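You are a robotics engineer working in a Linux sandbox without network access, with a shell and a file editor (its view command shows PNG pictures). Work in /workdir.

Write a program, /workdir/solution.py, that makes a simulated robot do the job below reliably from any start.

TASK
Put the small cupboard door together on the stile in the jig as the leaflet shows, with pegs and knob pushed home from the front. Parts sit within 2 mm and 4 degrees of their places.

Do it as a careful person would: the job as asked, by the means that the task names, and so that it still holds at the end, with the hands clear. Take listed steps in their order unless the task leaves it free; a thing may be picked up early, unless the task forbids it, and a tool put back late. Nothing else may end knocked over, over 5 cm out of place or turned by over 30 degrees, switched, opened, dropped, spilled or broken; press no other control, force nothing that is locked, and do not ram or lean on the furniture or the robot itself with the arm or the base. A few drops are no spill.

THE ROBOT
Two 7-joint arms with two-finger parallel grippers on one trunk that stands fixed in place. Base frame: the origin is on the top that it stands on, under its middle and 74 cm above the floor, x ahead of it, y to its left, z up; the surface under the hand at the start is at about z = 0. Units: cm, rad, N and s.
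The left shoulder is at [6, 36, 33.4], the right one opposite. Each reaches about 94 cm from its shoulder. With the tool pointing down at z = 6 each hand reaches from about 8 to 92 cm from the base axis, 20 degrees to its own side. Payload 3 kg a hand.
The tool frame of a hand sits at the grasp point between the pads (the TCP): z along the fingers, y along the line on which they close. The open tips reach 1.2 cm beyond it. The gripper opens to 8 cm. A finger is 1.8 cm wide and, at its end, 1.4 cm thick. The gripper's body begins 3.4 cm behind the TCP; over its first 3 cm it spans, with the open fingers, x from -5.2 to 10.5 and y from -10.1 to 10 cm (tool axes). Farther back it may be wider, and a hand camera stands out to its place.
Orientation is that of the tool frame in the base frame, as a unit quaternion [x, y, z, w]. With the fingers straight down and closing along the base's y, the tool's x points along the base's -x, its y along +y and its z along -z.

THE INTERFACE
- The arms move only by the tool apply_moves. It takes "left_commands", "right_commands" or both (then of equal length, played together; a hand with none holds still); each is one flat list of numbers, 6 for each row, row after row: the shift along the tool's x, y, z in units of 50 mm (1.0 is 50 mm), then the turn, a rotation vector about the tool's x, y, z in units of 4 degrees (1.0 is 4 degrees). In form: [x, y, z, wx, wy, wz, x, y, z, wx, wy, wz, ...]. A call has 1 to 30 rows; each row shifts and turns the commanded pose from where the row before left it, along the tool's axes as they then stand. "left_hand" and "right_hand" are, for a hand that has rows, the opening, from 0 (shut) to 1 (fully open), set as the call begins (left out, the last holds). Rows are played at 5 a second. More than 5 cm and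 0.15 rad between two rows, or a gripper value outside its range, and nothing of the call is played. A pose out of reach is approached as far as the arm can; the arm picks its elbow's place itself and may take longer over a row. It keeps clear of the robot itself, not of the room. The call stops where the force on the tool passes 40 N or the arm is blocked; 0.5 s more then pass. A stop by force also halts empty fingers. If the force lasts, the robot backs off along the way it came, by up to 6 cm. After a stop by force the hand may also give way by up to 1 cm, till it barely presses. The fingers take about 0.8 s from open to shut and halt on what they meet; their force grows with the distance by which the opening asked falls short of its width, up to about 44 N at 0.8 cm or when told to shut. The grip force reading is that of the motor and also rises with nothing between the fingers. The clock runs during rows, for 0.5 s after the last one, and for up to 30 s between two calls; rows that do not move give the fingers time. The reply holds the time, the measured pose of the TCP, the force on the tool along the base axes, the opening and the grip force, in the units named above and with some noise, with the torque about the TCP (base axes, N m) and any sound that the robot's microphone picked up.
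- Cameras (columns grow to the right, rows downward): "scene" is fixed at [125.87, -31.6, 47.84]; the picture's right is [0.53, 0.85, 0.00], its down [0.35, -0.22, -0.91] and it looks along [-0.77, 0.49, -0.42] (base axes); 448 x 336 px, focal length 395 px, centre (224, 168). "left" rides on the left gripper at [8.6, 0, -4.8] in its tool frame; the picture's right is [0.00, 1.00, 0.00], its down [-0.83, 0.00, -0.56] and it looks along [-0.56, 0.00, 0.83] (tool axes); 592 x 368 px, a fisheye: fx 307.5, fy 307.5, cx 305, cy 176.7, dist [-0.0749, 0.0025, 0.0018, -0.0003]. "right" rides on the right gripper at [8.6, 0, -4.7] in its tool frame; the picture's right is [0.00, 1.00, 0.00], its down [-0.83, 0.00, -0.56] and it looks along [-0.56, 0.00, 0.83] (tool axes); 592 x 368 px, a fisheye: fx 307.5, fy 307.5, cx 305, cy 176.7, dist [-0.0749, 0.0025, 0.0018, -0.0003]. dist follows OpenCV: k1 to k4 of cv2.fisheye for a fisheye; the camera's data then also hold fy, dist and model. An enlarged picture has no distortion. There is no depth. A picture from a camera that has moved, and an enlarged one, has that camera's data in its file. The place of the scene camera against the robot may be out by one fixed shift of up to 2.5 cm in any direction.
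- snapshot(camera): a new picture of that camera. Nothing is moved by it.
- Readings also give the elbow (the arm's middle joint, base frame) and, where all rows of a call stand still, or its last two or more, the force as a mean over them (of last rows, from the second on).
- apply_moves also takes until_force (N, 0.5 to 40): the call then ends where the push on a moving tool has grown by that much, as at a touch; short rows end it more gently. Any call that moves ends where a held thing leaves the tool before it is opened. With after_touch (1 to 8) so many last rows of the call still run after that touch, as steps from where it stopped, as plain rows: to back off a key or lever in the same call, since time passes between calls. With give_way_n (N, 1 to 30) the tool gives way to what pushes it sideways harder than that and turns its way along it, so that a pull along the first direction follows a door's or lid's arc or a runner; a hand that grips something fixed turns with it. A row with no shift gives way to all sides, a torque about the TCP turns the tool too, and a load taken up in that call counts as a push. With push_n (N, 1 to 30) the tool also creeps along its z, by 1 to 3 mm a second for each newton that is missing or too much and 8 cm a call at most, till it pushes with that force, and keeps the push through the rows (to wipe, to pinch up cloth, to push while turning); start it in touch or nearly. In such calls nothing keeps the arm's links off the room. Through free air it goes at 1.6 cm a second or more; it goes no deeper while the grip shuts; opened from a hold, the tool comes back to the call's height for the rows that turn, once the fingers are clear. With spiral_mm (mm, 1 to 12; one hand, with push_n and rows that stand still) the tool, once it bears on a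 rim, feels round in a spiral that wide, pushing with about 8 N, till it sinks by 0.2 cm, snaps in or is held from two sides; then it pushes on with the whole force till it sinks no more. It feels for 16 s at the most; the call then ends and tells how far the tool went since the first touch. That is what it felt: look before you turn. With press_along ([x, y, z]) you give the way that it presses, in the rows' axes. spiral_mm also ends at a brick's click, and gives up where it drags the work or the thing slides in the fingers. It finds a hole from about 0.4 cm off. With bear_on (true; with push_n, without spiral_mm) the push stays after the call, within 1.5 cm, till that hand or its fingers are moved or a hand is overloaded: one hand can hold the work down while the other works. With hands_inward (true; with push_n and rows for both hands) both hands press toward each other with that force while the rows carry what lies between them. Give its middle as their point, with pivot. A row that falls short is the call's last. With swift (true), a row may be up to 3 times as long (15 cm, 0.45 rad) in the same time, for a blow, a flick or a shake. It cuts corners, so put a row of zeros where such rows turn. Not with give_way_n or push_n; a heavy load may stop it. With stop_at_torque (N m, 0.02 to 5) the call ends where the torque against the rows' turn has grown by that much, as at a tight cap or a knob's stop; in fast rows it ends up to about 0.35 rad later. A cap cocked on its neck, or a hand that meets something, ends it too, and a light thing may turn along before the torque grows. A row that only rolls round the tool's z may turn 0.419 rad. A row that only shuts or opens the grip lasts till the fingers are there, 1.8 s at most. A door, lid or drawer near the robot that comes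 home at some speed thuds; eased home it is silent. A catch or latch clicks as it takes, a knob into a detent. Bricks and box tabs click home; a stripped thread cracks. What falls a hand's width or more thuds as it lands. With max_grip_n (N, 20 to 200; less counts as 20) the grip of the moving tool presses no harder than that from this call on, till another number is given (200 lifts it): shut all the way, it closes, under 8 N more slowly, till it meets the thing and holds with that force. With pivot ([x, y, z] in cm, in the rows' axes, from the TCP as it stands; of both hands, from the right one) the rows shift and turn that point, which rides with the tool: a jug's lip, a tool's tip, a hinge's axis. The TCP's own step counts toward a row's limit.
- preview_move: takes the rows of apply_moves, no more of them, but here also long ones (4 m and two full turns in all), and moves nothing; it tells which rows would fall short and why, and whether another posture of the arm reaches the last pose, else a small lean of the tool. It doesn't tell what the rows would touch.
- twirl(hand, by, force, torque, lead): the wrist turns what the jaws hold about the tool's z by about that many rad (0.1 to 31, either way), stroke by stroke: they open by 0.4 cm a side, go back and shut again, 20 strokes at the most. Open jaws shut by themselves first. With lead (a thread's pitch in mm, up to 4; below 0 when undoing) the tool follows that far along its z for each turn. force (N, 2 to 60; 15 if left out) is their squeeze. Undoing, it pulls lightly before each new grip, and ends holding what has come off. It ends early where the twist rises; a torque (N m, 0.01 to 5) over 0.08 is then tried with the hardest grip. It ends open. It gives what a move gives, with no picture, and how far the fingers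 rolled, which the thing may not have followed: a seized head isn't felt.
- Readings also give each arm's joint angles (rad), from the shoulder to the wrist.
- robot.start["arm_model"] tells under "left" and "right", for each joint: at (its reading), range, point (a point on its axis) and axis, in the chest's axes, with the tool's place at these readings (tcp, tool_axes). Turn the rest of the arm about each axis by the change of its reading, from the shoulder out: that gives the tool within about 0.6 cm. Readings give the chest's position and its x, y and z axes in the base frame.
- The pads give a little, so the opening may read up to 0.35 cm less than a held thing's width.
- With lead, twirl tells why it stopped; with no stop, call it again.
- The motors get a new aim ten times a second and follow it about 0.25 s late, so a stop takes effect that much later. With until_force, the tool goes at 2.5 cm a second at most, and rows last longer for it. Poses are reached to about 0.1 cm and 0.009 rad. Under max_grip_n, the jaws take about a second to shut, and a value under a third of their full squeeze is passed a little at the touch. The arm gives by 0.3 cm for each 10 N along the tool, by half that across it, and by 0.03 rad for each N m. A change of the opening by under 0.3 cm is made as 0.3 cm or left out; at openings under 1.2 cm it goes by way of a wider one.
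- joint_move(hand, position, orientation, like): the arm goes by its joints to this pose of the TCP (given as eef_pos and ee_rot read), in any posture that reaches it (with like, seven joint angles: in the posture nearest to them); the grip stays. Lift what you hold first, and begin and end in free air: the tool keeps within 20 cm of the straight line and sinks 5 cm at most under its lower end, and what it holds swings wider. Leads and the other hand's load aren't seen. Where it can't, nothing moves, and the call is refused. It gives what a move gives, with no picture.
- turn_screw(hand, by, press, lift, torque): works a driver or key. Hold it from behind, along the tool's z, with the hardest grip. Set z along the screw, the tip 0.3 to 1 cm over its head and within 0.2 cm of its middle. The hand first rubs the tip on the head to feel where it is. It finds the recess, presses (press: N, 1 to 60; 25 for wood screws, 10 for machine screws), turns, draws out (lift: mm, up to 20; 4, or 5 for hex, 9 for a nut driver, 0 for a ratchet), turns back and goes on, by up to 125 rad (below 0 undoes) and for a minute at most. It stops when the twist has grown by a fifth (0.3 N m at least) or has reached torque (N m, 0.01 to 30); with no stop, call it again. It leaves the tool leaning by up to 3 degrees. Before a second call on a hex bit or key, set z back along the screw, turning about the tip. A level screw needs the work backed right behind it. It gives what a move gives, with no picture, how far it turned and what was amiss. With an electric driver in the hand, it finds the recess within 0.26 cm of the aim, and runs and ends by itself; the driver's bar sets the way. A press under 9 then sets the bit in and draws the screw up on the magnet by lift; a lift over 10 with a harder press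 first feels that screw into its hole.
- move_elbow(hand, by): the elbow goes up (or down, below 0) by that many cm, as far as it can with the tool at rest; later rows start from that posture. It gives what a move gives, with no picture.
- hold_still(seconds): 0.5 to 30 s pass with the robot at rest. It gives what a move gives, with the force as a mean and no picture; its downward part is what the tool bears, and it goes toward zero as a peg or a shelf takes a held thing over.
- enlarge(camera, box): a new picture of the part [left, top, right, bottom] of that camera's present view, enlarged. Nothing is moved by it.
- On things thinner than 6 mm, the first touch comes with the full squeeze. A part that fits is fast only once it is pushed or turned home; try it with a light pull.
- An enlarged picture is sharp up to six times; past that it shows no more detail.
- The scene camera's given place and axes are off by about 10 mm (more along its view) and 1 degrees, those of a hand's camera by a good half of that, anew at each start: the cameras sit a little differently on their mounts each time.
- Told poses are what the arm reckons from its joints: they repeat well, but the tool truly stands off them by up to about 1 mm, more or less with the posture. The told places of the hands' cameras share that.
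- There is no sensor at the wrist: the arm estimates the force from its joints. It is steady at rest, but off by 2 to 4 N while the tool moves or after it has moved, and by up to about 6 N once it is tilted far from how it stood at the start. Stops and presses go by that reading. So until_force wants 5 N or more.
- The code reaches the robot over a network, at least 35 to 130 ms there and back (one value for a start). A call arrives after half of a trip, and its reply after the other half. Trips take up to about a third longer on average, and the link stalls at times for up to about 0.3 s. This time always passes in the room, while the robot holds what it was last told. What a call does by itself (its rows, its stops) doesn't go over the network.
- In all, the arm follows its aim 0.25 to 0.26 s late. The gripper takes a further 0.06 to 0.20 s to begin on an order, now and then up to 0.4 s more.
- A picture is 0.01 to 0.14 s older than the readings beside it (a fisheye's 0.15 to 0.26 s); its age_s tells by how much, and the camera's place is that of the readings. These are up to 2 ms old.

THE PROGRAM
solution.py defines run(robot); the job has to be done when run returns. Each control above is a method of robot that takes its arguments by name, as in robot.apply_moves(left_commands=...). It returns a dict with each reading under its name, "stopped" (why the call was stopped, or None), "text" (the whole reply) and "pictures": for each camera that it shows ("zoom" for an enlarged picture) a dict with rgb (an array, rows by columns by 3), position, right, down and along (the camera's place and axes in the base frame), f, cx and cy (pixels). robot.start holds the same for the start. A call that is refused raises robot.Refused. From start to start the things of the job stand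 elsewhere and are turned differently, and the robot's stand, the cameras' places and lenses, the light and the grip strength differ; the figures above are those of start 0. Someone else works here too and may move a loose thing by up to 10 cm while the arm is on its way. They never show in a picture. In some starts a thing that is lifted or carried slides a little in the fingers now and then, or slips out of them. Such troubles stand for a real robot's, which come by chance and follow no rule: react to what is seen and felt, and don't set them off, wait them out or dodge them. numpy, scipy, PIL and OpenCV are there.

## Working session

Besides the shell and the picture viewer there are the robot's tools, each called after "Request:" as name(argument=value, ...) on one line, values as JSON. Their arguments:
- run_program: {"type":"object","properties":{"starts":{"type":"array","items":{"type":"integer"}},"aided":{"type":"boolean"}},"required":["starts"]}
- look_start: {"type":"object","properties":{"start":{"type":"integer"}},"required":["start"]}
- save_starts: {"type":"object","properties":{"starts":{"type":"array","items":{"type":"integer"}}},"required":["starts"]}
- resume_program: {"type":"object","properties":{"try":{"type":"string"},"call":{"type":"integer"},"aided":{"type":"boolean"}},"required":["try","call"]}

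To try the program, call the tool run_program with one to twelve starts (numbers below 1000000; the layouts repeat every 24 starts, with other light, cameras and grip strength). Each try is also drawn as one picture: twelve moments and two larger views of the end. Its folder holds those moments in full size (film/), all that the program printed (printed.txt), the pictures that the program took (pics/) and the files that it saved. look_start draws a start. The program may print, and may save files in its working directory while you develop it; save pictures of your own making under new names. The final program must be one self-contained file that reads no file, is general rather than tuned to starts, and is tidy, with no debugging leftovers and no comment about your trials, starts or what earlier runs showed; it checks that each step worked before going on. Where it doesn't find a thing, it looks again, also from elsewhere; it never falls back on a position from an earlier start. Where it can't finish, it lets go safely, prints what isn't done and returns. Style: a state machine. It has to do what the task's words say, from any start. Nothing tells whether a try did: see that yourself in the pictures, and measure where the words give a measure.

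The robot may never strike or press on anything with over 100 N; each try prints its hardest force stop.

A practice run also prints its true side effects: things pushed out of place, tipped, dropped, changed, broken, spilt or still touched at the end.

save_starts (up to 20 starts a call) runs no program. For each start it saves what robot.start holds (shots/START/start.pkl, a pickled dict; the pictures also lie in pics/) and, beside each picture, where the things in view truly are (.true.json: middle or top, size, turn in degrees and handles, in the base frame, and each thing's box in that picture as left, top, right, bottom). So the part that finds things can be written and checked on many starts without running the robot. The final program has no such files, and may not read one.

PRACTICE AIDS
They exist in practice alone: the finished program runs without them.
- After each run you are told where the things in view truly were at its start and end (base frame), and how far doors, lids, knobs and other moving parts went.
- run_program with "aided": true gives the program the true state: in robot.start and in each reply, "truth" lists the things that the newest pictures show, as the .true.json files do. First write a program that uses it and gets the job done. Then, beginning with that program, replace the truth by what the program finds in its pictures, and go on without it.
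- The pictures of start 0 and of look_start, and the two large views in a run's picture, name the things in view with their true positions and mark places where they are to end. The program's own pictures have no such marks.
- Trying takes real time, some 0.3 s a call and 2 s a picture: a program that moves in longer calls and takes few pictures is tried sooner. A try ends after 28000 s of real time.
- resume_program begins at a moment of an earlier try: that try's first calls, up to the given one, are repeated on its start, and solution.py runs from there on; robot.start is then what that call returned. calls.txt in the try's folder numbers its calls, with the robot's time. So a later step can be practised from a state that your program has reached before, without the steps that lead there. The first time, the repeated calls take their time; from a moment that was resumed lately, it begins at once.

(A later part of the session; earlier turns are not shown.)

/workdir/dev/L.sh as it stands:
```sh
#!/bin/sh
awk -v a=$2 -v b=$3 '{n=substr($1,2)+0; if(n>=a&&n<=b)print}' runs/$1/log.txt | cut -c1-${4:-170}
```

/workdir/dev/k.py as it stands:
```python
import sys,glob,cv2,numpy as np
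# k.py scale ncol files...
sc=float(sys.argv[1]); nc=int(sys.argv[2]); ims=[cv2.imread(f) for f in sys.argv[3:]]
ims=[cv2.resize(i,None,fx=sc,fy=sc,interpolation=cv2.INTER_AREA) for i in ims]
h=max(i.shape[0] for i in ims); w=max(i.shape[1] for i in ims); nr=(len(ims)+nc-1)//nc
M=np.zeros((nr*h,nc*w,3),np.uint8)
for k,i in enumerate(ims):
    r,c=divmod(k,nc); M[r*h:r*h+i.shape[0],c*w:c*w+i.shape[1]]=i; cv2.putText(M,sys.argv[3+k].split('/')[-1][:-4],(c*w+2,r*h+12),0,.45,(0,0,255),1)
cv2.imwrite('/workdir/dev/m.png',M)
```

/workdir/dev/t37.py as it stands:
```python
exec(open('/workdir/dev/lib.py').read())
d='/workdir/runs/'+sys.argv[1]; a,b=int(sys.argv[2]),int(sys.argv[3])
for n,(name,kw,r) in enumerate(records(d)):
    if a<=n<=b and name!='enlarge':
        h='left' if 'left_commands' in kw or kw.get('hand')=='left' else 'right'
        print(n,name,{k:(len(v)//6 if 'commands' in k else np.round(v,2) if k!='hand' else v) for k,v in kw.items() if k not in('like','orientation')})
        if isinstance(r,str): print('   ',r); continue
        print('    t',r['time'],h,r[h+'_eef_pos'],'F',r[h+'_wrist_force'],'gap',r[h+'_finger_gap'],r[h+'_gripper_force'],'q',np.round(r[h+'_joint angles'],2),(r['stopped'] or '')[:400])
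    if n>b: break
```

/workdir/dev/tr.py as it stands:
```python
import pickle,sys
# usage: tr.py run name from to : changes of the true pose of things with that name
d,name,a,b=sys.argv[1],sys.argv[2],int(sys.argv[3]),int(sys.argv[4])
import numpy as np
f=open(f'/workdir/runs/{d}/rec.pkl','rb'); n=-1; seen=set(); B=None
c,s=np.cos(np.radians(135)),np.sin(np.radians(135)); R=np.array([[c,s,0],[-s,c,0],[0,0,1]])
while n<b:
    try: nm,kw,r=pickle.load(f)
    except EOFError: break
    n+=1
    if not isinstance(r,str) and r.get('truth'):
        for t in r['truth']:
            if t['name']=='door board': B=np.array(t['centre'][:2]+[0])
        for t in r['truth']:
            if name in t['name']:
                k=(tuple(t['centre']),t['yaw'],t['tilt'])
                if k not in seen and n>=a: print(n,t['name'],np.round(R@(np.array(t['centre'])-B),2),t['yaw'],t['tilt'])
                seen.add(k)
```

```bash
cd /workdir; grep -H "!!!\|stopped\|sound" runs/038_*/log.txt | cut -c10-190; dev/L.sh 038_start96 50 100 190; python3 dev/tr.py 038_start96 rail 0 100; python3 dev/tr.py 037_start24 rail 0 100
```

```text
start86/log.txt:[308 t490] !!! trouble in INSERT the stile does not go in
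start87/log.txt:[338 t568] !!! trouble in SEARCH a stile is not to be found
start87/log.txt:[393 t685] !!! trouble in SEARCH a stile is not to be found
start91/log.txt:[429 t659] !!! trouble in INSERT the door is not where it was
start91/log.txt:[449 t690] !!! trouble in INSERT the door is not where it was
start96/log.txt:[68 t169]    [joint_move stopped] stopped (right hand): the held thing left the tool; the commanded pose is now the mea
start96/log.txt:[68 t169]    [sound]  thud
start96/log.txt:[68 t169] !!! trouble in LAY_DOWN the right arm was stopped on its way: stopped (right hand): the held thing left the tool; the commanded pose is now the measured on
start96/log.txt:[187 t357] !!! trouble in CHOOSE no hand can get at the rail
start96/log.txt:[192 t370] !!! trouble in CHOOSE no hand can get at the rail
start96/log.txt:[194 t375] !!! trouble in CHOOSE no hand can get at the rail
start96/log.txt:[196 t380] !!! trouble in CHOOSE no hand can get at the rail
start96/log.txt:[198 t385] !!! trouble in CHOOSE no hand can get at the rail
start96/log.txt:[200 t390] !!! trouble in CHOOSE no hand can get at the rail
start96/log.txt:[202 t395] !!! trouble in CHOOSE no hand can get at the rail
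start96/log.txt:[204 t400] !!! trouble in CHOOSE no hand can get at the rail
start96/log.txt:[206 t405] !!! trouble in CHOOSE no hand can get at the rail
start96/log.txt:[208 t411] !!! trouble in CHOOSE no hand can get at the rail
start96/log.txt:[210 t416] !!! trouble in CHOOSE no hand can get at the rail
start96/log.txt:[212 t421] !!! trouble in CHOOSE no hand can get at the rail
start96/log.txt:[214 t426] !!! trouble in CHOOSE no hand can get at the rail
start96/log.txt:[216 t432] !!! trouble in CHOOSE no hand can get at the rail
start96/log.txt:[218 t437] !!! trouble in CHOOSE no hand can get at the rail
[50 t114] seek rail 0.86 [-0.022 -0.012 -0.     0.004 -0.001 -0.016]
[50 t114] groove -1 0.61 0.73 20
[55 t125] seek rail 0.89 [-0.056  0.006  0.002 -0.009 -0.002  0.005]
[55 t125] groove 1 0.88 0.9 20
[55 t125] lead 2.0
[56 t125] track 0.9 0.9 [ 0.  0. -0.]
[56 t125] ===== lay rail right 5.9 False x [0.259 0.966 0.   ] z [ 0.184 -0.049 -0.982] at [-33.518   0.068   3.523]
[63 t158]   align 0.96 0.99>0.99 [-0.015  0.021  0.017] 
[63 t158] seek rail 0.82 0.82 0.82 0.82 [ 0.01   0.005  0.013 -0.002  0.009  0.001]
[66 t164] shut 3.12 3.2 [-1.3 -1.9 -0.2] 30.0
[67 t166] --- LAY_DOWN
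[68 t169]    [joint_move stopped] stopped (right hand): the held thing left the tool; the commanded pose is now the mea
[68 t169]    [sound]  thud
[68 t169] !!! trouble in LAY_DOWN the right arm was stopped on its way: stopped (right hand): the held thing left the tool; the commanded pose is now the measured one
[68 t169] --- RECOVER
[71 t175] --- SURVEY
0 end rail [-29.7  -16.83   2.4 ] -178.0 90
0 middle rail [-23.19 -16.55   8.3 ] -57.0 0
0 end rail [-9.12 10.82  2.4 ] -151.0 90
66 end rail [-29.7  -16.97   2.4 ] -177.0 90
67 end rail [-29.7  -16.83   8.4 ] -177.0 90
68 end rail [-32.67 -17.96   2.7 ] 45.0 101
0 end rail [-29.7  -16.83   2.4 ] -178.0 90
0 middle rail [-23.19 -16.55   8.3 ] -57.0 0
0 end rail [-9.12 10.82  2.4 ] -151.0 90
63 end rail [-29.7  -16.97   2.4 ] -177.0 90
64 end rail [-29.7  -16.97   8.4 ] -177.0 90
65 end rail [-40.59  -9.33  21.9 ] -165.0 91
66 end rail [-32.88   1.91   8.3 ] -60.0 90
70 end rail [-33.02   2.05   3.6 ] -60.0 90
71 end rail [-33.02   2.05   2.4 ] -60.0 90
72 end rail [-32.95   1.98   2.4 ] -60.0 90
85 end rail [-32.95   1.98   8.4 ] -60.0 90
86 end rail [-32.95   6.08   8.3 ] -30.0 90
90 end rail [-32.95   6.08   3.5 ] -30.0 90
91 end rail [-33.02   6.01   2.4 ] -30.0 90
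```

```bash
cd /workdir; dev/L.sh 038_start96 71 190 170 | grep -v "align\|seek\|measure\|pushed\|track" | head -40; python3 dev/t37.py 038_start96 56 70 | cut -c1-200
```

```text
[71 t175] --- SURVEY
[101 t222] scene 0.82
[101 t222] [-0.111  0.328  0.618 -0.003  0.009 -0.005] [-0.273 -0.127 -1.197  0.002 -0.008 -0.001] [-0.821  2.25  -2.74  -0.001 -0.015 -0.004] 0.02 0.02 0.02 0.03 0.03 0.
[101 t222] board board:0.88/1980 hinge:0.92/1944 stile:0.94/1442 panel:0.85/262 panel:0.88/225
[101 t222] missing rail 0.2 700
[101 t222] find rail 0.89
[101 t222] found rail [-32.678 -18.048   2.734   0.718   1.617  -0.093]
[102 t222] --- SORT
[106 t238] groove -1 0.64 0.98 20
[106 t238] lead 1.0
[107 t238] ===== middle rail left 1.0 True x [-0.    -0.965  0.264] z [ 0.001 -0.264 -0.965] at [-0.007  5.049 15.938]
[116 t259] shut 3.17 3.2 [ 0.5 -1.6  0.3] 30.1
[123 t273] helper [-9.87  17.078  1.895]
[135 t280] entered 0.07 0.03 0.003
[147 t297] out middle rail -0.003 0.86 0.85 0.62 0.59 0.57 0.5 0.5 0.47
[148 t297] ===== end rail right 2.8 True x [ 0.    -0.711 -0.703] z [ 0.001  0.703 -0.711] at [-10.007   4.351  15.933]
[158 t321] shut 3.17 3.2 [-1.6 -2.3  1.3] 29.7
[165 t338] helper [ 31.925 -18.472   3.03 ]
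[177 t346] entered 0.01 0.05 0.005
[186 t357] out end rail 0.01 0.84 0.65 0.58 0.55 0.54 0.54 0.49 0.48
[187 t357] !!! trouble in CHOOSE no hand can get at the rail
[187 t357] --- RECOVER
57 apply_moves {'right_hand': np.float64(0.68), 'right_commands': 1}
    t 148.4 right [38.99, -48.6, 46.0] F [0.9, -0.7, -0.5] gap 5.4 0.0 q [-0.36 -0.65  0.    2.35  0.    1.44 -0.37] 
58 joint_move {'hand': 'left', 'position': array([39.02, 48.6 , 46.  ])}
    t 151.6 left [39.0, 48.6, 46.03] F [-0.2, 0.7, 1.6] gap 7.99 0.0 q [-0.36 -0.65 -0.    2.35  0.    1.44 -0.36] 
59 hold_still {'seconds': np.float64(0.7)}
    t 152.9 right [38.99, -48.6, 46.0] F [1.0, -0.3, -0.1] gap 5.4 0.0 q [-0.36 -0.65  0.    2.35  0.    1.44 -0.37] 
60 joint_move {'hand': 'right', 'position': array([82.23, -7.25, 10.37])}
    t 156.6 right [82.18, -7.24, 10.42] F [-0.2, -1.1, 0.5] gap 5.4 0.0 q [ 0.6   1.11 -0.39  1.02  0.35  0.88  1.78] 
61 hold_still {'seconds': np.float64(0.7)}
    t 157.9 right [82.21, -7.24, 10.43] F [-0.9, -0.3, 0.9] gap 5.4 0.0 q [ 0.6   1.11 -0.39  1.02  0.35  0.88  1.78] 
64 apply_moves {'right_commands': 3}
    t 160.3 right [82.96, -7.24, 7.03] F [-1.1, -1.5, 0.6] gap 5.4 0.0 q [ 0.56  1.22 -0.37  0.9   0.35  0.9   1.79] 
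65 apply_moves {'until_force': np.int64(9), 'right_commands': 7}
    t 162.3 right [83.54, -7.2, 3.54] F [-1.7, -2.2, -0.6] gap 5.4 0.0 q [ 0.52  1.35 -0.36  0.74  0.35  0.92  1.81] 
66 apply_moves {'right_hand': np.float64(0.0), 'right_commands': 1}
    t 164.4 right [83.55, -7.2, 3.61] F [-1.3, -1.9, -0.2] gap 3.12 30.0 q [ 0.52  1.35 -0.36  0.74  0.35  0.92  1.81] 
67 apply_moves {'right_commands': 7}
    t 166.4 right [83.53, -7.24, 9.56] F [-0.2, -1.0, -0.5] gap 3.12 30.3 q [ 0.55  1.2  -0.37  0.86  0.34  0.95  1.79] 
68 joint_move {'hand': 'right', 'position': array([84.28, -9.07, 25.96])}
    t 168.6 right [84.41, -9.01, 25.49] F [-1.7, -0.3, 0.9] gap 0.0 23.0 q [ 0.48  0.96 -0.29  0.87  0.23  1.11  1.73] stopped (right hand): the held thing left the tool; the commanded pose is now the
69 hold_still {'seconds': np.float64(1.0)}
    t 170.2 right [84.39, -8.97, 25.4] F [-0.5, 0.4, 0.1] gap 0.0 23.6 q [ 0.48  0.97 -0.29  0.87  0.23  1.11  1.73] 
70 joint_move {'hand': 'right', 'position': array([ 39. , -48.6,  46. ])}
    t 173.9 right [38.95, -48.54, 46.03] F [-0.1, 0.0, 0.1] gap 0.0 23.6 q [-0.37 -0.66  0.    2.36  0.01  1.44 -0.37] 
```

View /workdir/runs/038_start96/film.png

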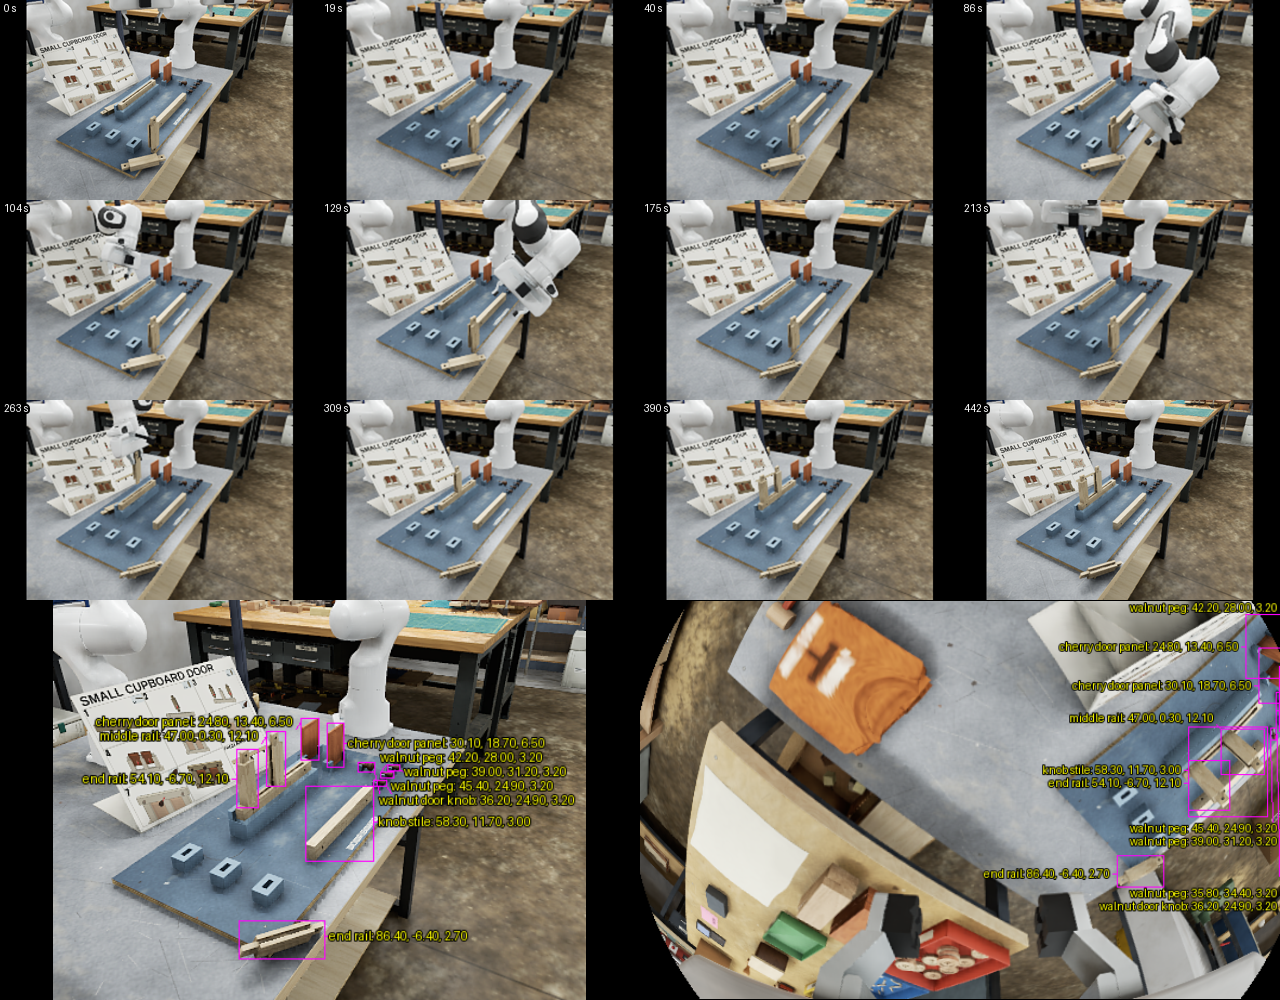

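```bash
cd /workdir; grep -H "left the tool;\|left the fingers" runs/03[2-8]_*/log.txt | grep -v '!!!.*stopped' | cut -c6-120; dev/L.sh 038_start87 270 480 170 | grep -v "groove" | head -60; python3 dev/tr.py 038_start87 "knob stile" 0 520
```

```text
032_start3/log.txt:[329 t526]    [apply_moves stopped] stopped in row 5 (left hand): the held thing left the tool; 
033_start56/log.txt:[123 t202]    [apply_moves stopped] stopped in row 6 (right hand): the held thing left the tool
033_start60/log.txt:[70 t148]    [joint_move stopped] stopped (left hand): the held thing left the tool; the comman
033_start60/log.txt:[282 t478]    [joint_move stopped] stopped (right hand): the held thing left the tool; the comm
034_start63/log.txt:[273 t513]    [apply_moves stopped] stopped in row 6 (right hand): the held thing left the tool
038_start96/log.txt:[68 t169]    [joint_move stopped] stopped (right hand): the held thing left the tool; the comma
[270 t439] track 0.85 0.91 [-0.017  0.005  0.001]
[276 t446]   align 0.88 0.81>0.82 [0.026 0.027 0.064] 
[276 t446] out panel -0.053 0.91 0.33 0.47 0.45 0.25 0.27 0.24 0.21
[277 t446] track 0.87 0.91 [-0.014  0.005  0.001]
[277 t446] ===== knob stile left 0.4 True x [1. 0. 0.] z [ 0.     0.001 -1.   ] at [-0.01   4.991 18.625]
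[282 t455]   align 0.92 0.87>0.87 [ 0.019 -0.047 -0.002] 
[282 t455] seek stile 0.06 0.07 0.07 0.06 [-1.675 -1.247  0.061  0.002 -0.037 -0.134]
[283 t455] track 0.86 0.91 [-0.017  0.007  0.001]
[283 t455] --- SEARCH
[308 t500] seek stile 0.62 0.62 0.62 0.62 [-0.015  0.007 -0.112  0.007 -0.004  0.006]
[308 t500] seek stile 0.41 0.47 0.48 0.48 [ 0.406  0.413  0.579  0.029 -0.025  0.006]
[308 t500] seek stile 0.47 0.5 0.54 0.53 [-2.247  2.098 -0.18   0.007 -0.004 -0.01 ]
[308 t500] seek stile 0.32 0.43 0.44 0.32 [-0.919  1.429  0.334 -0.067  0.065 -0.009]
[308 t500] seek stile 0.48 0.52 0.52 0.52 [ 1.325 -1.267 -0.243  0.007 -0.004  0.004]
[308 t500] seek stile 0.32 0.42 0.42 0.43 [ 2.177 -1.494  0.244 -0.074  0.074  0.003]
[308 t500] seek stile 0.41 0.43 0.45 0.46 [-1.94   1.831 -0.075  0.006 -0.006 -0.007]
[308 t500] seek stile 0.29 0.32 0.36 0.38 [-1.512  2.218  0.61   0.022 -0.02  -0.007]
[308 t500] find weak stile 0.62
[338 t568] scene 0.76 0.76 0.37 0.76 0.26 0.76 0.38 0.4 0.76 0.29 0.49 0.38 0.33 0.4 0.33 0.42 0.34 0.34 0.33 0.33 0.41 0.26 0.49 0.38 0.31 0.35 0.34 0.27 0.37 0.27 0.3 0
[338 t568] [ 0.066 -0.079 -0.47   0.001 -0.009 -0.005] [ 0.008  0.24   0.103 -0.008  0.002 -0.008] [ 0.501  1.85  -0.668  0.014  0.011 -0.001] 0.02 0.02 0.03 0.02 0.03 0.
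[338 t568] board board:0.90/2000 hinge:0.83/1268 rail:0.74/1113 rail:0.75/1172 rail:0.78/676 panel:0.87/519 panel:0.91/399
[338 t568] seek stile 0.59 0.59 0.6 0.59 [ 0.063 -0.208  0.096  0.007 -0.004 -0.007]
[338 t568] seek stile 0.45 0.46 0.56 0.54 [ 0.357  0.24  -1.53   0.08  -0.077 -0.006]
[338 t568] seek stile 0.46 0.51 0.59 0.59 [-2.479  2.349 -0.084  0.007 -0.005  0.002]
[338 t568] seek stile 0.42 0.42 0.58 0.56 [-1.548  2.171 -1.712  0.079 -0.075  0.003]
[338 t568] seek stile 0.5 0.52 0.42 0.39 [ 0.7   -0.694  0.19   0.007 -0.005 -0.014]
[338 t568] seek stile 0.43 0.48 0.55 0.5 [ 1.795 -1.053 -1.451  0.072 -0.069 -0.013]
[338 t568] seek stile 0.38 0.39 0.26 0.28 [-0.642  0.75   0.077  0.007 -0.005 -0.   ]
[338 t568] seek stile 0.32 0.36 0.34 0.43 [-1.269  2.105 -1.541  0.078 -0.075 -0.   ]
[338 t568] seek stile 0.22 0.31 0.28 0.3 [-0.545  0.697 -0.746  0.007  0.037 -0.068]
[338 t568] seek stile 0.21 0.5 0.62 0.61 [-1.433  1.318 -2.337 -0.185  0.115 -0.047]
[338 t568] seek stile 0.22 0.38 0.65 0.65 [-1.176  1.336 -2.431  0.032 -0.007 -0.144]
[338 t568] seek stile 0.2 0.25 0.31 0.32 [-0.073  2.144 -0.002  0.009 -0.015 -0.137]
[338 t568] seek stile 0.17 0.28 0.32 0.28 [-2.348  2.668 -1.023 -0.101  0.06  -0.072]
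[338 t568] seek stile 0.13 0.43 0.54 0.58 [-2.017  0.96  -2.715  0.011 -0.005 -0.078]
[338 t568] find weak stile 0.62
[338 t568] !!! trouble in SEARCH a stile is not to be found
[338 t568] --- RECOVER
[340 t600] track 0.83 0.83 [ 0.  0. -0.]
[340 t600] --- SEARCH
[363 t638] find weak stile 0.62
[393 t685] scene 0.75 0.75 0.39 0.75 0.27 0.75 0.4 0.4 0.75 0.29 0.48 0.37 0.35 0.41 0.34 0.41 0.36 0.33 0.33 0.35 0.41 0.25 0.49 0.4 0.31 0.36 0.35 0.27 0.36 0.24 0.28 0
[393 t685] [ 0.051 -0.064 -0.469  0.001 -0.009 -0.004] [ 0.023  0.267  0.114 -0.007  0.002 -0.008] [ 0.463  1.821 -0.658  0.013  0.012 -0.001] 0.02 0.03 0.03 0.02 0.03 0.
[393 t685] board board:0.90/2000 hinge:0.81/1181 rail:0.76/959 rail:0.74/1152 rail:0.77/774 panel:0.88/480 panel:0.89/397
[393 t685] seek stile 0.6 0.6 0.6 0.6 [ 0.029 -0.027  0.013  0.005 -0.003  0.007]
[393 t685] seek stile 0.44 0.48 0.51 0.49 [-0.076  0.742 -1.596  0.055 -0.065  0.003]
[393 t685] seek stile 0.5 0.51 0.6 0.59 [ 2.5   -2.458 -0.056  0.005 -0.003  0.004]
[393 t685] seek stile 0.38 0.46 0.51 0.46 [ 2.297 -1.538 -1.707  0.082 -0.079  0.003]
[393 t685] seek stile 0.46 0.5 0.6 0.6 [-2.227  2.163 -0.144  0.005 -0.003  0.013]
[393 t685] seek stile 0.44 0.35 0.42 0.53 [-2.599  1.784  0.392  0.029 -0.028  0.014]
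[393 t685] seek stile 0.45 0.26 0.32 0.32 [ 0.167 -0.103  0.205  0.007 -0.005 -0.025]
[393 t685] seek stile 0.31 0.45 0.47 0.29 [ 1.195 -0.398 -1.454  0.08  -0.074 -0.025]
[393 t685] seek stile 0.22 0.28 0.32 0.35 [-1.452  2.275 -0.696 -0.093  0.045 -0.066]
[393 t685] seek stile 0.22 0.5 0.58 0.6 [-1.368  0.581 -2.76  -0.182  0.135 -0.067]
[393 t685] find weak stile 0.62
[393 t685] !!! trouble in SEARCH a stile is not to be found
[393 t685] --- RECOVER
[395 t717] track 0.82 0.82 [-0. -0. -0.]
[395 t717] --- SEARCH
[419 t754] seek stile 0.25 0.25 0.14 0.29 [ 1.808 -1.865 -0.14  -0.     0.001 -0.009]
0 knob stile [  0.   -11.03   3.  ] 135.0 180
279 knob stile [ 1.91 -2.05  3.  ] 135.0 180
458 knob stile [14.14 -1.41  3.  ] 145.0 180
511 knob stile [14.21 -1.34  3.  ] 145.0 179
512 knob stile [14.14 -1.27  9.  ] 145.0 179
513 knob stile [14.07 -1.2  24.9 ] 145.0 179
514 knob stile [-0.14  5.09 23.9 ] -44.0 180
515 knob stile [-0.14  5.09 23.9 ] -45.0 180
516 knob stile [-0.21  0.07 22.4 ] -45.0 180
518 knob stile [-0.14 -0.   22.4 ] -45.0 180
```

```bash
cd /workdir; dev/L.sh 038_start91 400 490 200; ls runs/038_start91/k | sed -n '/04[2-7].*jpg/p'
```

```text
[400 t615] track 0.87 0.89 [-0.005 -0.055 -0.001]
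[400 t615] ===== peg left 1.9 True x [ 0.    -0.766 -0.643] z [ 0.001  0.643 -0.766] at [-10.02    2.24   18.113]
[408 t631]   align 0.83 0.79>0.84 [-0.106 -0.028 -0.035] 
[408 t631] seek peg 0.94 [-0.041  0.045 -0.007 -0.011 -0.005  0.039]
[411 t637] shut 1.18 1.3 [ 0.1 -1.2  4.2] 34.5
[417 t650] helper [-11.747   0.004   8.199]
[420 t650]   align 0.88 0.77>0.77 [-0.073 -0.033  0.057] helper 0.87>0.87 [-0.024 -0.013 -0.049]
[420 t650] seek peg 0.74 0.9 [ 0.022  0.057 -0.118 -0.026 -0.027 -0.004]
[420 t650] measure peg 0.95 door 0.88 hand [ 0.011  0.056 -0.115 -0.028 -0.023 -0.008] 0
[424 t655] measure peg 0.84 door 0.89 hand [ 0.007  0.07  -0.108 -0.025 -0.011 -0.004] 3
[426 t659] pushed 7 left 1.065 [-0.564 -2.141  3.889] [ 0.031 -0.     0.071]
[429 t659]   align 0.67 0.59>0.59 [-0.095  0.487  0.026] helper 0.29>0.35 [-0.108  0.209  0.066]
[429 t659] seek peg 0.89 [ 0.023  0.011  0.02   0.001  0.008 -0.001]
[429 t659] measure peg 0.88 door 0.48 hand [-0.122  0.078 -0.024 -0.021  0.011 -0.001] 0
[429 t659] !!! trouble in INSERT the door is not where it was
[429 t659] --- RECOVER
[434 t672] track 0.86 0.89 [-0.004 -0.053 -0.001]
[437 t680] helper [-9.175 -0.039 10.975]
[440 t680]   align 0.9 0.80>0.80 [-0.035 -0.056  0.024] helper 0.85>0.87 [ 0.02  -0.054 -0.029]
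[440 t680] seek peg 0.9 [ 0.165  0.014 -0.035 -0.    -0.037 -0.001]
[440 t680] measure peg 0.91 door 0.9 hand [ 0.026  0.099 -0.057 -0.021 -0.021 -0.002] 0
[444 t685] seek peg 0.95 [ 0.011 -0.011 -0.032  0.002 -0.005  0.002]
[444 t685] measure peg 0.94 door 0.92 hand [ 0.06   0.093 -0.099 -0.018 -0.027  0.   ] 3
[446 t690] pushed 7 left 1.033 [-1.411 -2.552  2.996] [ 0.054 -0.     0.066]
[449 t690]   align 0.68 0.56>0.63 [0.026 0.594 0.433] helper 0.39>0.39 [0.031 0.106 0.047]
[449 t690] seek peg 0.61 0.68 0.53 0.58 [-0.381  0.044 -0.321  0.005  0.029  0.012]
[449 t690] measure peg 0.61 door 0.54 hand [-0.398  0.184 -0.395 -0.009 -0.005  0.016] 0
[449 t690] !!! trouble in INSERT the door is not where it was
[449 t690] --- RECOVER
[451 t697] aim? left [ 0.085 -0.131  0.024  0.    -0.003  0.   ]
[453 t702] --- SURVEY
[485 t754] scene 0.78 0.79
[485 t754] [-0.013 -0.103  0.243 -0.006 -0.015  0.006] [-0.162 -0.05   0.583  0.009  0.006  0.001] [ 0.892  0.17  -1.664  0.001  0.008 -0.005] 0.01 0.03 0.02 0.04 0.02 0.04 0.03 0.04 0.0 0.0
[485 t754] board board:0.91/2000 hinge:0.78/1083 rail:0.72/384 rail:0.71/572 rail:0.77/478 panel:0.95/63 panel:0.97/63 stile:0.90/1365
[486 t754] track 0.87 0.87 [-0.  0.  0.]
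0043_side.jpg
0420_measure.jpg
0424_measure.jpg
0429_measure.jpg
0440_measure.jpg
0444_measure.jpg
0449_measure.jpg
```

```bash
cd /workdir; python3 dev/tr.py 038_start91 "knob stile" 380 560; python3 dev/tr.py 038_start91 "peg" 420 520; dev/L.sh 038_start91 486 530 170; grep -h "pushed 7" runs/038_*/log.txt | cut -c1-120; python3 dev/k.py 0.8 1 runs/038_start91/k/0424_measure.jpg runs/038_start91/k/0429_measure.jpg
```

```text
392 knob stile [-0.07  5.59 18.2 ] 136.0 177
426 knob stile [-0.    5.66 18.2 ] 135.0 177
431 knob stile [-0.    4.95 18.2 ] 135.0 180
451 knob stile [ 0.07  5.02 18.2 ] 135.0 180
505 knob stile [ 0.    5.09 18.2 ] 135.0 180
421 walnut peg [-10.04   1.7   17.8 ] 133.0 89
422 walnut peg [-10.04   1.7   17.9 ] 133.0 89
425 walnut peg [-10.04   2.12  17.9 ] 134.0 89
426 walnut peg [-10.04   4.38   6.3 ] 135.0 91
426 walnut peg [9.97 4.31 6.3 ] 136.0 91
426 walnut peg [-9.97  3.32 18.  ] 134.0 89
429 walnut peg [-10.04   3.39  18.  ] 134.0 89
430 walnut peg [-10.04   3.54  17.9 ] 134.0 89
431 walnut peg [-9.9   0.71 17.9 ] 134.0 89
432 walnut peg [-9.97  0.78 18.  ] 134.0 89
435 walnut peg [-9.83 -0.64 20.4 ] 134.0 91
441 walnut peg [-9.9  1.7 17.9] 134.0 89
445 walnut peg [-9.9   1.98 17.9 ] 134.0 89
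446 walnut peg [-9.97  3.32 17.9 ] 134.0 89
450 walnut peg [-9.9   3.39 18.  ] 134.0 89
451 walnut peg [-9.9   0.85 17.9 ] 134.0 89
454 walnut peg [ 38.89 -29.42  44.7 ] -100.0 50
470 walnut peg [-5.66 -1.7  34.9 ] -176.0 42
473 walnut peg [-18.17 -21.99  25.8 ] 88.0 58
476 walnut peg [-8.41  8.98 32.6 ] -103.0 40
477 walnut peg [-8.49  8.91 32.5 ] -103.0 40
479 walnut peg [ 17.04 -25.24  21.1 ] -37.0 20
483 walnut peg [ 38.82 -29.34  44.7 ] -100.0 50
487 walnut peg [-9.55 -2.05 17.5 ] 135.0 90
488 walnut peg [-9.62 -2.12 17.5 ] 136.0 90
489 walnut peg [-9.55 -0.64 20.1 ] 135.0 90
490 walnut peg [-9.62 -0.71 20.1 ] 136.0 90
496 walnut peg [-10.04   1.7   17.9 ] 135.0 90
497 walnut peg [-9.97  1.77 17.9 ] 135.0 90
500 walnut peg [-9.97  2.05 18.  ] 135.0 90
501 walnut peg [-10.04   3.54  17.9 ] 135.0 90
505 walnut peg [-10.04   4.38  17.9 ] 135.0 90
506 walnut peg [-10.04   4.38  17.9 ] 134.0 92
507 walnut peg [-9.97  4.31 17.9 ] 134.0 93
518 walnut peg [ 31.96 -11.17   3.2 ] 138.0 91
520 walnut peg [-10.04   4.38  17.9 ] 134.0 93
[486 t754] track 0.87 0.87 [-0.  0.  0.]
[492 t776] helper [12.081 -3.176 14.938]
[495 t776]   align 0.86 0.85>0.85 [-0.061 -0.041  0.019] helper 0.80>0.80 [ 0.164 -0.102 -0.005]
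[495 t776] seek peg 0.45 0.94 [ 0.42  -0.161  0.244  0.008 -0.007  0.   ]
[495 t776] measure peg 0.94 door 0.87 hand [ 0.005  0.013 -0.142 -0.002 -0.011  0.014] 0
[499 t780] measure peg 0.93 door 0.86 hand [ 0.071  0.02  -0.173 -0.001 -0.015  0.013] 3
[501 t784] pushed 7 left 0.811 [-1.866  1.272  2.379] [-0.095 -0.    -0.032]
[504 t784]   align 0.89 0.92>0.92 [-0.068  0.    -0.003] helper 0.86>0.86 [ 0.151 -0.08  -0.002]
[504 t784] seek peg 0.94 [-0.042 -0.012  0.044  0.004 -0.017  0.006]
[504 t784] measure peg 0.92 door 0.9 hand [ 0.013  0.013 -0.123  0.006 -0.025  0.024] 0
[504 t784] entered 0.89 0.03 0.028
[505 t788] pushed 7 left 0.084 [-1.356  0.901  2.4  ] [-0.015  0.     0.008]
[507 t791] --- PRESS
[508 t791] track 0.87 0.87 [0.004 0.006 0.   ]
[515 t802]   align 0.94 0.94>0.94 [0.052 0.125 0.064] 
[519 t813] pinched left 3.15 3.2 [-0.001  0.708  0.499]
[522 t816] track 0.85 0.87 [-0.     0.009  0.   ]
[526 t819]   align 0.88 0.84>0.84 [0.06  0.126 0.046] 
[526 t819] out peg 0.019 0.94 0.87 0.38 0.31 0.27 0.26 0.28 0.21
[527 t819] track 0.87 0.87 [-0.001  0.    -0.   ]
[527 t819] ===== peg right 1.4 True x [-0.    -1.    -0.005] z [-0.001  0.005 -1.   ] at [10.062  2.743 18.644]
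[461 t716] pushed 7 left 0.837 [ 0.562 -0.697 -1.605] [-0.034  0.     0.031]
[465 t720] pushed 7 left 0.123 [ 0.565 -0.136 -0.701] [-0.037  0.     0.034]
[515 t796] pushed 7 left 0.84 [ 1.2    0.071 -0.703] [0.046 0.    0.021]
[519 t801] pushed 7 left 0.086 [ 1.059 -0.071 -0.602] [-0.    -0.     0.066]
[568 t870] pushed 7 left 0.775 [-0.001 -1.273  0.399] [ 0.001 -0.    -0.029]
[572 t874] pushed 7 left 0.127 [ 0.072 -0.637  0.198] [0.113 0.    0.017]
[669 t1176] pushed 7 left 0.794 [ 0.07  -1.627  0.497] [-0.02   0.    -0.001]
[673 t1180] pushed 7 left 0.119 [ 0.075 -1.059  1.601] [0.039 0.    0.02 ]
[721 t1251] pushed 7 left 0.777 [ 0.132 -2.264  0.599] [-0.003 -0.    -0.011]
[725 t1255] pushed 7 left 0.113 [-0.149 -1.554 -0.402] [-0.024 -0.    -0.004]
[775 t1324] pushed 7 left 0.76 [ 0.207 -1.203 -1.199] [ 0.001 -0.    -0.   ]
[779 t1328] pushed 7 left 0.159 [ 1.343 -1.345  0.598] [-0.048  0.     0.007]
[425 t659] pushed 7 left 0.832 [-0.847 -0.426  0.801] [ 0.004  0.    -0.042]
[429 t662] pushed 7 left 0.175 [-0.776 -0.922 -0.599] [0.029 0.    0.021]
[477 t734] pushed 7 left 0.83 [-0.573 -1.416  0.589] [-0.042  0.     0.017]
[481 t741] pushed 7 left 0.164 [-0.008 -2.17   2.864] [-0.04  -0.    -0.039]
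[531 t815] pushed 7 left 0.778 [-1.063 -1.484  0.297] [ 0.037  0.    -0.036]
[535 t821] pushed 7 left 0.102 [-0.578 -2.121  0.485] [-0.058  0.     0.024]
[451 t704] pushed 7 left 0.783 [-1.912 -1.343  0.49 ] [ 0.011  0.    -0.022]
[455 t708] pushed 7 left 0.096 [-0.357 -2.056  1.793] [-0.075 -0.     0.048]
[503 t778] pushed 7 left 0.808 [ 0.639 -0.062 -1.699] [ 0.034  0.    -0.005]
[507 t782] pushed 7 left 0.112 [-0.155 -3.11  -0.405] [0.077 0.    0.079]
[556 t850] pushed 7 left 0.797 [-1.202 -0.777 -0.204] [-0.018 -0.    -0.019]
[560 t854] pushed 7 left 0.199 [ 1.336 -2.621  1.098] [-0.087  0.     0.044]
[427 t646] pushed 7 left 0.808 [-1.898 -0.944 -0.394] [ 0.005 -0.     0.032]
[431 t652] pushed 7 left 0.073 [-0.779 -0.93   0.889] [-0.055 -0.     0.022]
[481 t730] pushed 7 left 0.759 [2.26  1.253 1.718] [-0.052  0.     0.015]
[485 t735] pushed 7 left 0.156 [2.62  0.893 0.622] [ 0.02  -0.    -0.069]
[533 t803] pushed 7 left 0.797 [ 0.705 -0.85  -0.104] [-0.008  0.     0.037]
[537 t807] pushed 7 left 0.124 [ 1.696 -0.567 -0.304] [-0.081  0.     0.041]
[426 t659] pushed 7 left 1.065 [-0.564 -2.141  3.889] [ 0.031 -0.     0.071]
[446 t690] pushed 7 left 1.033 [-1.411 -2.552  2.996] [ 0.054 -0.     0.066]
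[501 t784] pushed 7 left 0.811 [-1.866  1.272  2.379] [-0.095 -0.    -0.032]
[505 t788] pushed 7 left 0.084 [-1.356  0.901  2.4  ] [-0.015  0.     0.008]
[554 t861] pushed 7 left 0.762 [ 1.771 -0.498 -1.195] [-0.015  0.    -0.019]
[558 t865] pushed 7 left 0.123 [ 1.343 -0.074  0.104] [-0.034  0.     0.02 ]
[608 t944] pushed 7 left 0.744 [ 1.066  0.65  -2.995] [ 0.028 -0.     0.012]
[612 t949] pushed 7 left 0.153 [ 1.198  0.493 -3.202] [-0.038 -0.    -0.006]
[459 t718] pushed 7 left 0.777 [ 1.055  1.206 -1.001] [0.055 0.    0.005]
[463 t726] pushed 7 left 0.116 [1.557 0.405 0.512] [-0.089 -0.    -0.024]
[509 t791] pushed 7 left 0.818 [ 3.267  1.965 -1.991] [0.039 0.    0.006]
[513 t795] pushed 7 left 0.055 [ 1.975  0.85  -2.504] [ 0.014 -0.     0.033]
[562 t867] pushed 7 left 0.754 [ 1.417  0.408 -2.401] [ 0.007  0.    -0.011]
[566 t872] pushed 7 left 0.105 [ 1.334  1.167 -1.928] [ 0.026 -0.     0.11 ]
[462 t731] pushed 7 left 0.808 [ 1.414  0.002 -1.5  ] [-0.063  0.    -0.006]
[466 t734] pushed 7 left 0.12 [ 0.424  0.144 -1.1  ] [-0.009 -0.    -0.013]
[516 t809] pushed 7 left 0.844 [ 0.347 -1.625 -0.606] [-0.039  0.     0.   ]
[520 t813] pushed 7 left 0.141 [-0.077 -1.766 -1.402] [-0.006 -0.     0.045]
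[610 t949] pushed 7 left 0.877 [ 0.424 -1.273  0.097] [0.025 0.    0.002]
[614 t953] pushed 7 left 0.162 [ 0.705 -2.404 -1.202] [ 0.042 -0.     0.004]
[441 t705] pushed 7 left 0.762 [-0.134 -0.142  1.601] [ 0.02   0.    -0.013]
[445 t709] pushed 7 left 0.133 [-1.485 -0.214 -0.002] [-0.062 -0.    -0.031]
[494 t784] pushed 7 left 0.755 [-0.352 -0.918 -0.802] [-0.025 -0.    -0.02 ]
[498 t788] pushed 7 left 0.093 [-0.351 -1.201 -0.405] [-0.004 -0.     0.029]
[569 t905] pushed 7 left 0.806 [-1.202 -0.492 -0.306] [-0.    -0.     0.035]
[573 t912] pushed 7 left 0.041 [-1.06   1.069 -0.272] [ 0.036 -0.    -0.068]
[422 t629] pushed 7 left 0.779 [ 0.922 -0.636  0.496] [-0.028 -0.    -0.003]
[426 t632] pushed 7 left 0.125 [ 0.567 -1.132  0.394] [-0.047  0.    -0.012]
[474 t704] pushed 7 left 0.796 [-0.146 -1.412 -1.202] [ 0.019 -0.     0.006]
[478 t709] pushed 7 left 0.16 [-0.222 -1.479 -0.514] [ 0.036  0.    -0.027]
[528 t779] pushed 7 left 0.758 [ 0.42  -1.417  0.595] [-0.036 -0.     0.018]
[532 t787] pushed 7 left 0.218 [ 1.479 -3.236  2.227] [ 0.062  0.    -0.006]
[427 t642] pushed 7 left 1.029 [-2.596 -3.901 -0.413] [0.002 0.    0.087]
[431 t649] pushed 7 left 0.095 [-0.     0.424  0.006] [-0.097 -0.     0.01 ]
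[480 t722] pushed 7 left 0.8 [-1.772 -1.624 -0.594] [ 0.046  0.    -0.002]
[484 t725] pushed 7 left 0.141 [-0.005 -1.415 -1.099] [ 0.05  -0.     0.047]
[534 t799] pushed 7 left 0.851 [-0.208 -3.464 -0.217] [0.004 0.    0.015]
[538 t804] pushed 7 left 0.144 [-0.428 -2.828 -0.005] [0.045 0.    0.021]
```

View /workdir/dev/m.png

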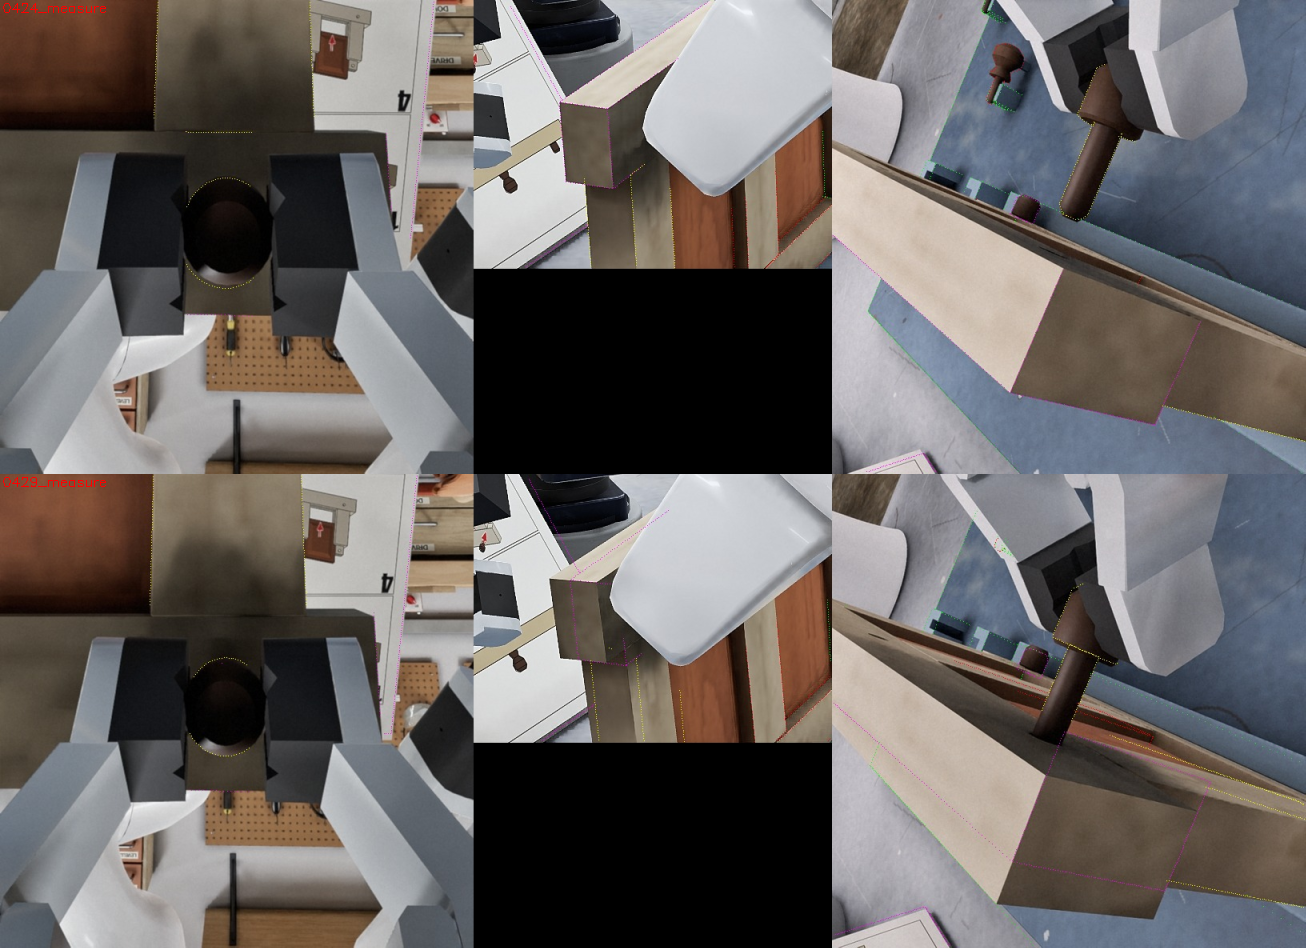

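```bash
cd /workdir; cat src/h_door.py; cat dev/t52.py
```

```text
# ----------------------------------------------------------------------------
# The door: its places in the leaflet's order, and the sorting of the rails
# ----------------------------------------------------------------------------
HALF_TURNS = [np.eye(4)] + [turn(axis, math.pi) for axis in (X, Y, Z)]
ROLLS = [turn(Y, a * DEG) for a in range(-90, 91, 15)]


def rolled(m, up):
    """The pose turned about its y till its z is nearest to up."""
    return frame(m[:3, 1], up, m[:3, 3]) @ frame(Y, Z, (0, 0, 0))


# For each kind of part: its way in, how far it goes in, how far its leading end is ahead of its origin,
# the half size of a picture of that end, and a step aside from which its own hand's camera sees its place.
Fitting = collections.namedtuple("Fitting", "inward depth lead window aside")
FITTINGS = {"rail": Fitting(-Z, 2.4, 6.9, (4.5, 2, 3.5), (0, 0, 1)),
            "panel": Fitting(-Z, 11.95, 5.05, (6.5, 2, 4), (0, -2, 0)),
            "stile": Fitting(-Z, 2.4, 1.6, (13, 2, 4), (0, -5, 0)),
            "peg": Fitting(Y, SHANK, SHANK, (2.5, 3, 2.5), (0, -1, 2.5)),
            "knob": Fitting(Y, SHANK, SHANK, (2.5, 3.5, 2.5), (0, -1, 3))}


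class Slot:
    """The place of one part in the hinge stile's frame.

    The part may sit there in any of the turns, and goes into the parts in the host slots.
    """

    def __init__(self, name, kind, hinge, place, turns, hosts=()):
        self.name, self.kind, self.hinge, self.place, self.turns, self.hosts = name, kind, hinge, place, turns, hosts
        self.inward, self.depth, self.lead, self.window, self.aside = FITTINGS[kind]
        self.is_pin = turns is ROLLS
        self.corners = np.outer({"stile": JOINTS[::2], "panel": both(3.5)}.get(kind, [0]), X)
        self.viewing = 26 if kind == "stile" else 13 if self.is_pin else 18
        self.pinched = self.is_pin and bool(hosts)     # nothing backs the door up there
        self.pushes = ([(7, 0.1)] if self.pinched else [(10, 0.4), (20, 0.4)] if self.is_pin
                       else [(20, -0.8), (30, -1.2)])     # after entering: a force, and how much is to be left
        self.part, self.plan, self.done, self.presses = None, None, False, 0

    @property
    def way(self):
        return self.hinge.pose[:3, :3] @ self.inward

    @property
    def mouth(self):
        """Where the part's leading end begins to go in."""
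        return self.pose[:3, 3] + (self.lead - self.depth) * self.way

    @property
    def pose(self):
        """The place, shifted and swung to suit the hosts as they now stand at its mouth."""
        hosts, mouth = [h for h in self.hosts if h.part], self.place[:3, 3] + (self.lead - self.depth) * self.inward
        if not hosts:
            return self.hinge.pose @ self.place
        spots = [mouth if self.is_pin else np.append(h.place[0, 3], mouth[1:]) for h in hosts]
        offs = np.array([carry(h.part.place @ inv(h.nearest(h.part.place)), s) - s for h, s in zip(hosts, spots)])
        along = np.array(spots)[:, 0] - mouth[0]
        swing = along @ offs[:, 1] / (along @ along + 10)
        offs[:, 1] -= swing * along
        middle = (offs.min(axis=0) + offs.max(axis=0)) / 2
        return self.hinge.pose @ shift(*mouth + middle) @ turn(Z, swing) @ shift(*-mouth) @ self.place

    def nearest(self, m, place=None):
        """The place in the one of its turns that is nearest to m."""
        place = self.place if place is None else place
        if self.is_pin:
            return rolled(place, m[:3, 2])
        return min((place @ t for t in self.turns), key=lambda p: apart(p, m)[1])


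def door_steps(hinge):
    middle = Slot("middle rail", "rail", hinge, shift(0, 0, 6.1), HALF_TURNS)
    ends = [Slot("end rail", "rail", hinge, shift(x, 0, 6.1) @ turn(Z, math.pi * (x > 0)), HALF_TURNS[:2])
            for x in JOINTS[::2]]
    panels = [Slot("panel", "panel", hinge, shift(x / 2, 0, 6.1), HALF_TURNS, (middle, end))
              for x, end in zip(JOINTS[::2], ends)]
    stile = Slot("knob stile", "stile", hinge, shift(0, 0, 12.2) @ turn(X, math.pi), HALF_TURNS[:1], [middle] + ends)
    pegs = [Slot("peg", "peg", hinge, shift(x, -1, z), ROLLS, hosts)
            for z, hosts in ((HOLE, ()), (12.2 - HOLE, (stile,))) for x in JOINTS[::2]]
    knob = Slot("knob", "knob", hinge, shift(0, -1, 12.2 - HOLE), ROLLS, (stile,))
    return [[middle], ends, panels, [stile], pegs, [knob]]


GROOVE_SPOTS = grid(np.linspace(-0.85, 0.85, 18), np.linspace(-3.8, 3.8, 20))


def side_points(rail, side):
    """Points across and along one of the rail's narrow sides: (across, along, 3)."""
    return carry(rail.pose, np.insert(GROOVE_SPOTS, 0, 1.65 * side, axis=1)).reshape(18, 20, 3)


def side_in_sight(rail, side, eye, screens):
    """Along the side, where the eye sees the whole of its breadth, and how squarely."""
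    points = side_points(rail, side)
    seen = ~screens.hide(eye, points.reshape(-1, 3)).reshape(18, 20).any(axis=0)
    sight = inv(rail.pose)[:3, :3] @ unit(eye - points.mean(axis=(0, 1)))
    return seen, side * sight[0]


def groove_evidence(view, rail, side, screens):
    """How much the view speaks for (up to 1) or against (down to -1) a groove: steps up and down across the side."""
    seen, square = side_in_sight(rail, side, view.eye, screens + view.robot_boxes)
    pixels, inside = view.project(side_points(rail, side))
    seen &= inside.all(axis=0)
    if seen.sum() < 6 or square < 0.35 or norm(pixels[0, 10] - pixels[-1, 10]) < 22:
        return 0.0
    profiles = np.log(view.pick(view.light, pixels[2:-2, seen]) + 8)
    steps = np.median(profiles[2:] - profiles[:-2], axis=1)
    step = max(min(steps.max(), -steps.min()), 0.01)
    log("groove", side, round(float(step), 2), round(square, 2), seen.sum())  # DBG
    return float(np.clip(math.log(step / 0.11) / 0.6, -1, 1))


def sort_rails(rails):
    """The likeliest middle rail with the grooved side of each of the others, and the lead of that reading."""
    readings = []
    for middle in rails:
        ends = [r for r in rails if r is not middle]
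        for sides in itertools.product((0, 1), repeat=len(ends)):
            readings.append((middle.grooves.sum() + sum(r.grooves[s] for r, s in zip(ends, sides)),
                             middle, dict(zip(ends, sides))))
    readings.sort(key=lambda reading: -reading[0])
    return readings[0][1], readings[0][2], readings[0][0] - readings[1][0]
exec(open('/workdir/dev/lib.py').read())
for d in sys.argv[1:]:
    f=sorted(glob.glob(d+'/k/*review.pkl'))
    if not f: continue
    views,bodies=pickle.load(open(f[-1],'rb'))
    H=[p for k,p in bodies if k=='hinge stile'][0]
    out=[]
    for k,p in bodies:
        if k in('stile','peg','knob','rail','panel'):
            m=inv(H)@p; c=m[:3,3]
            ref={'stile':(0,0,12.2),'rail':(round(c[0]/10)*10,0,6.1),'panel':(np.sign(c[0])*5,0,6.1)}.get(k,(round(c[0]/10)*10,-1,0.3 if c[2]<6 else 11.9))
            if k=='stile': out.append(f"stile {np.round(c-ref,2)} ends y {[round(float(carry(m,np.array([x,0,0]))[1]),2) for x in(-10,10)]}")
            if k=='panel': out.append(f"panel {np.round(c-ref,2)}")
    print(d[5:],' '.join(out))
```

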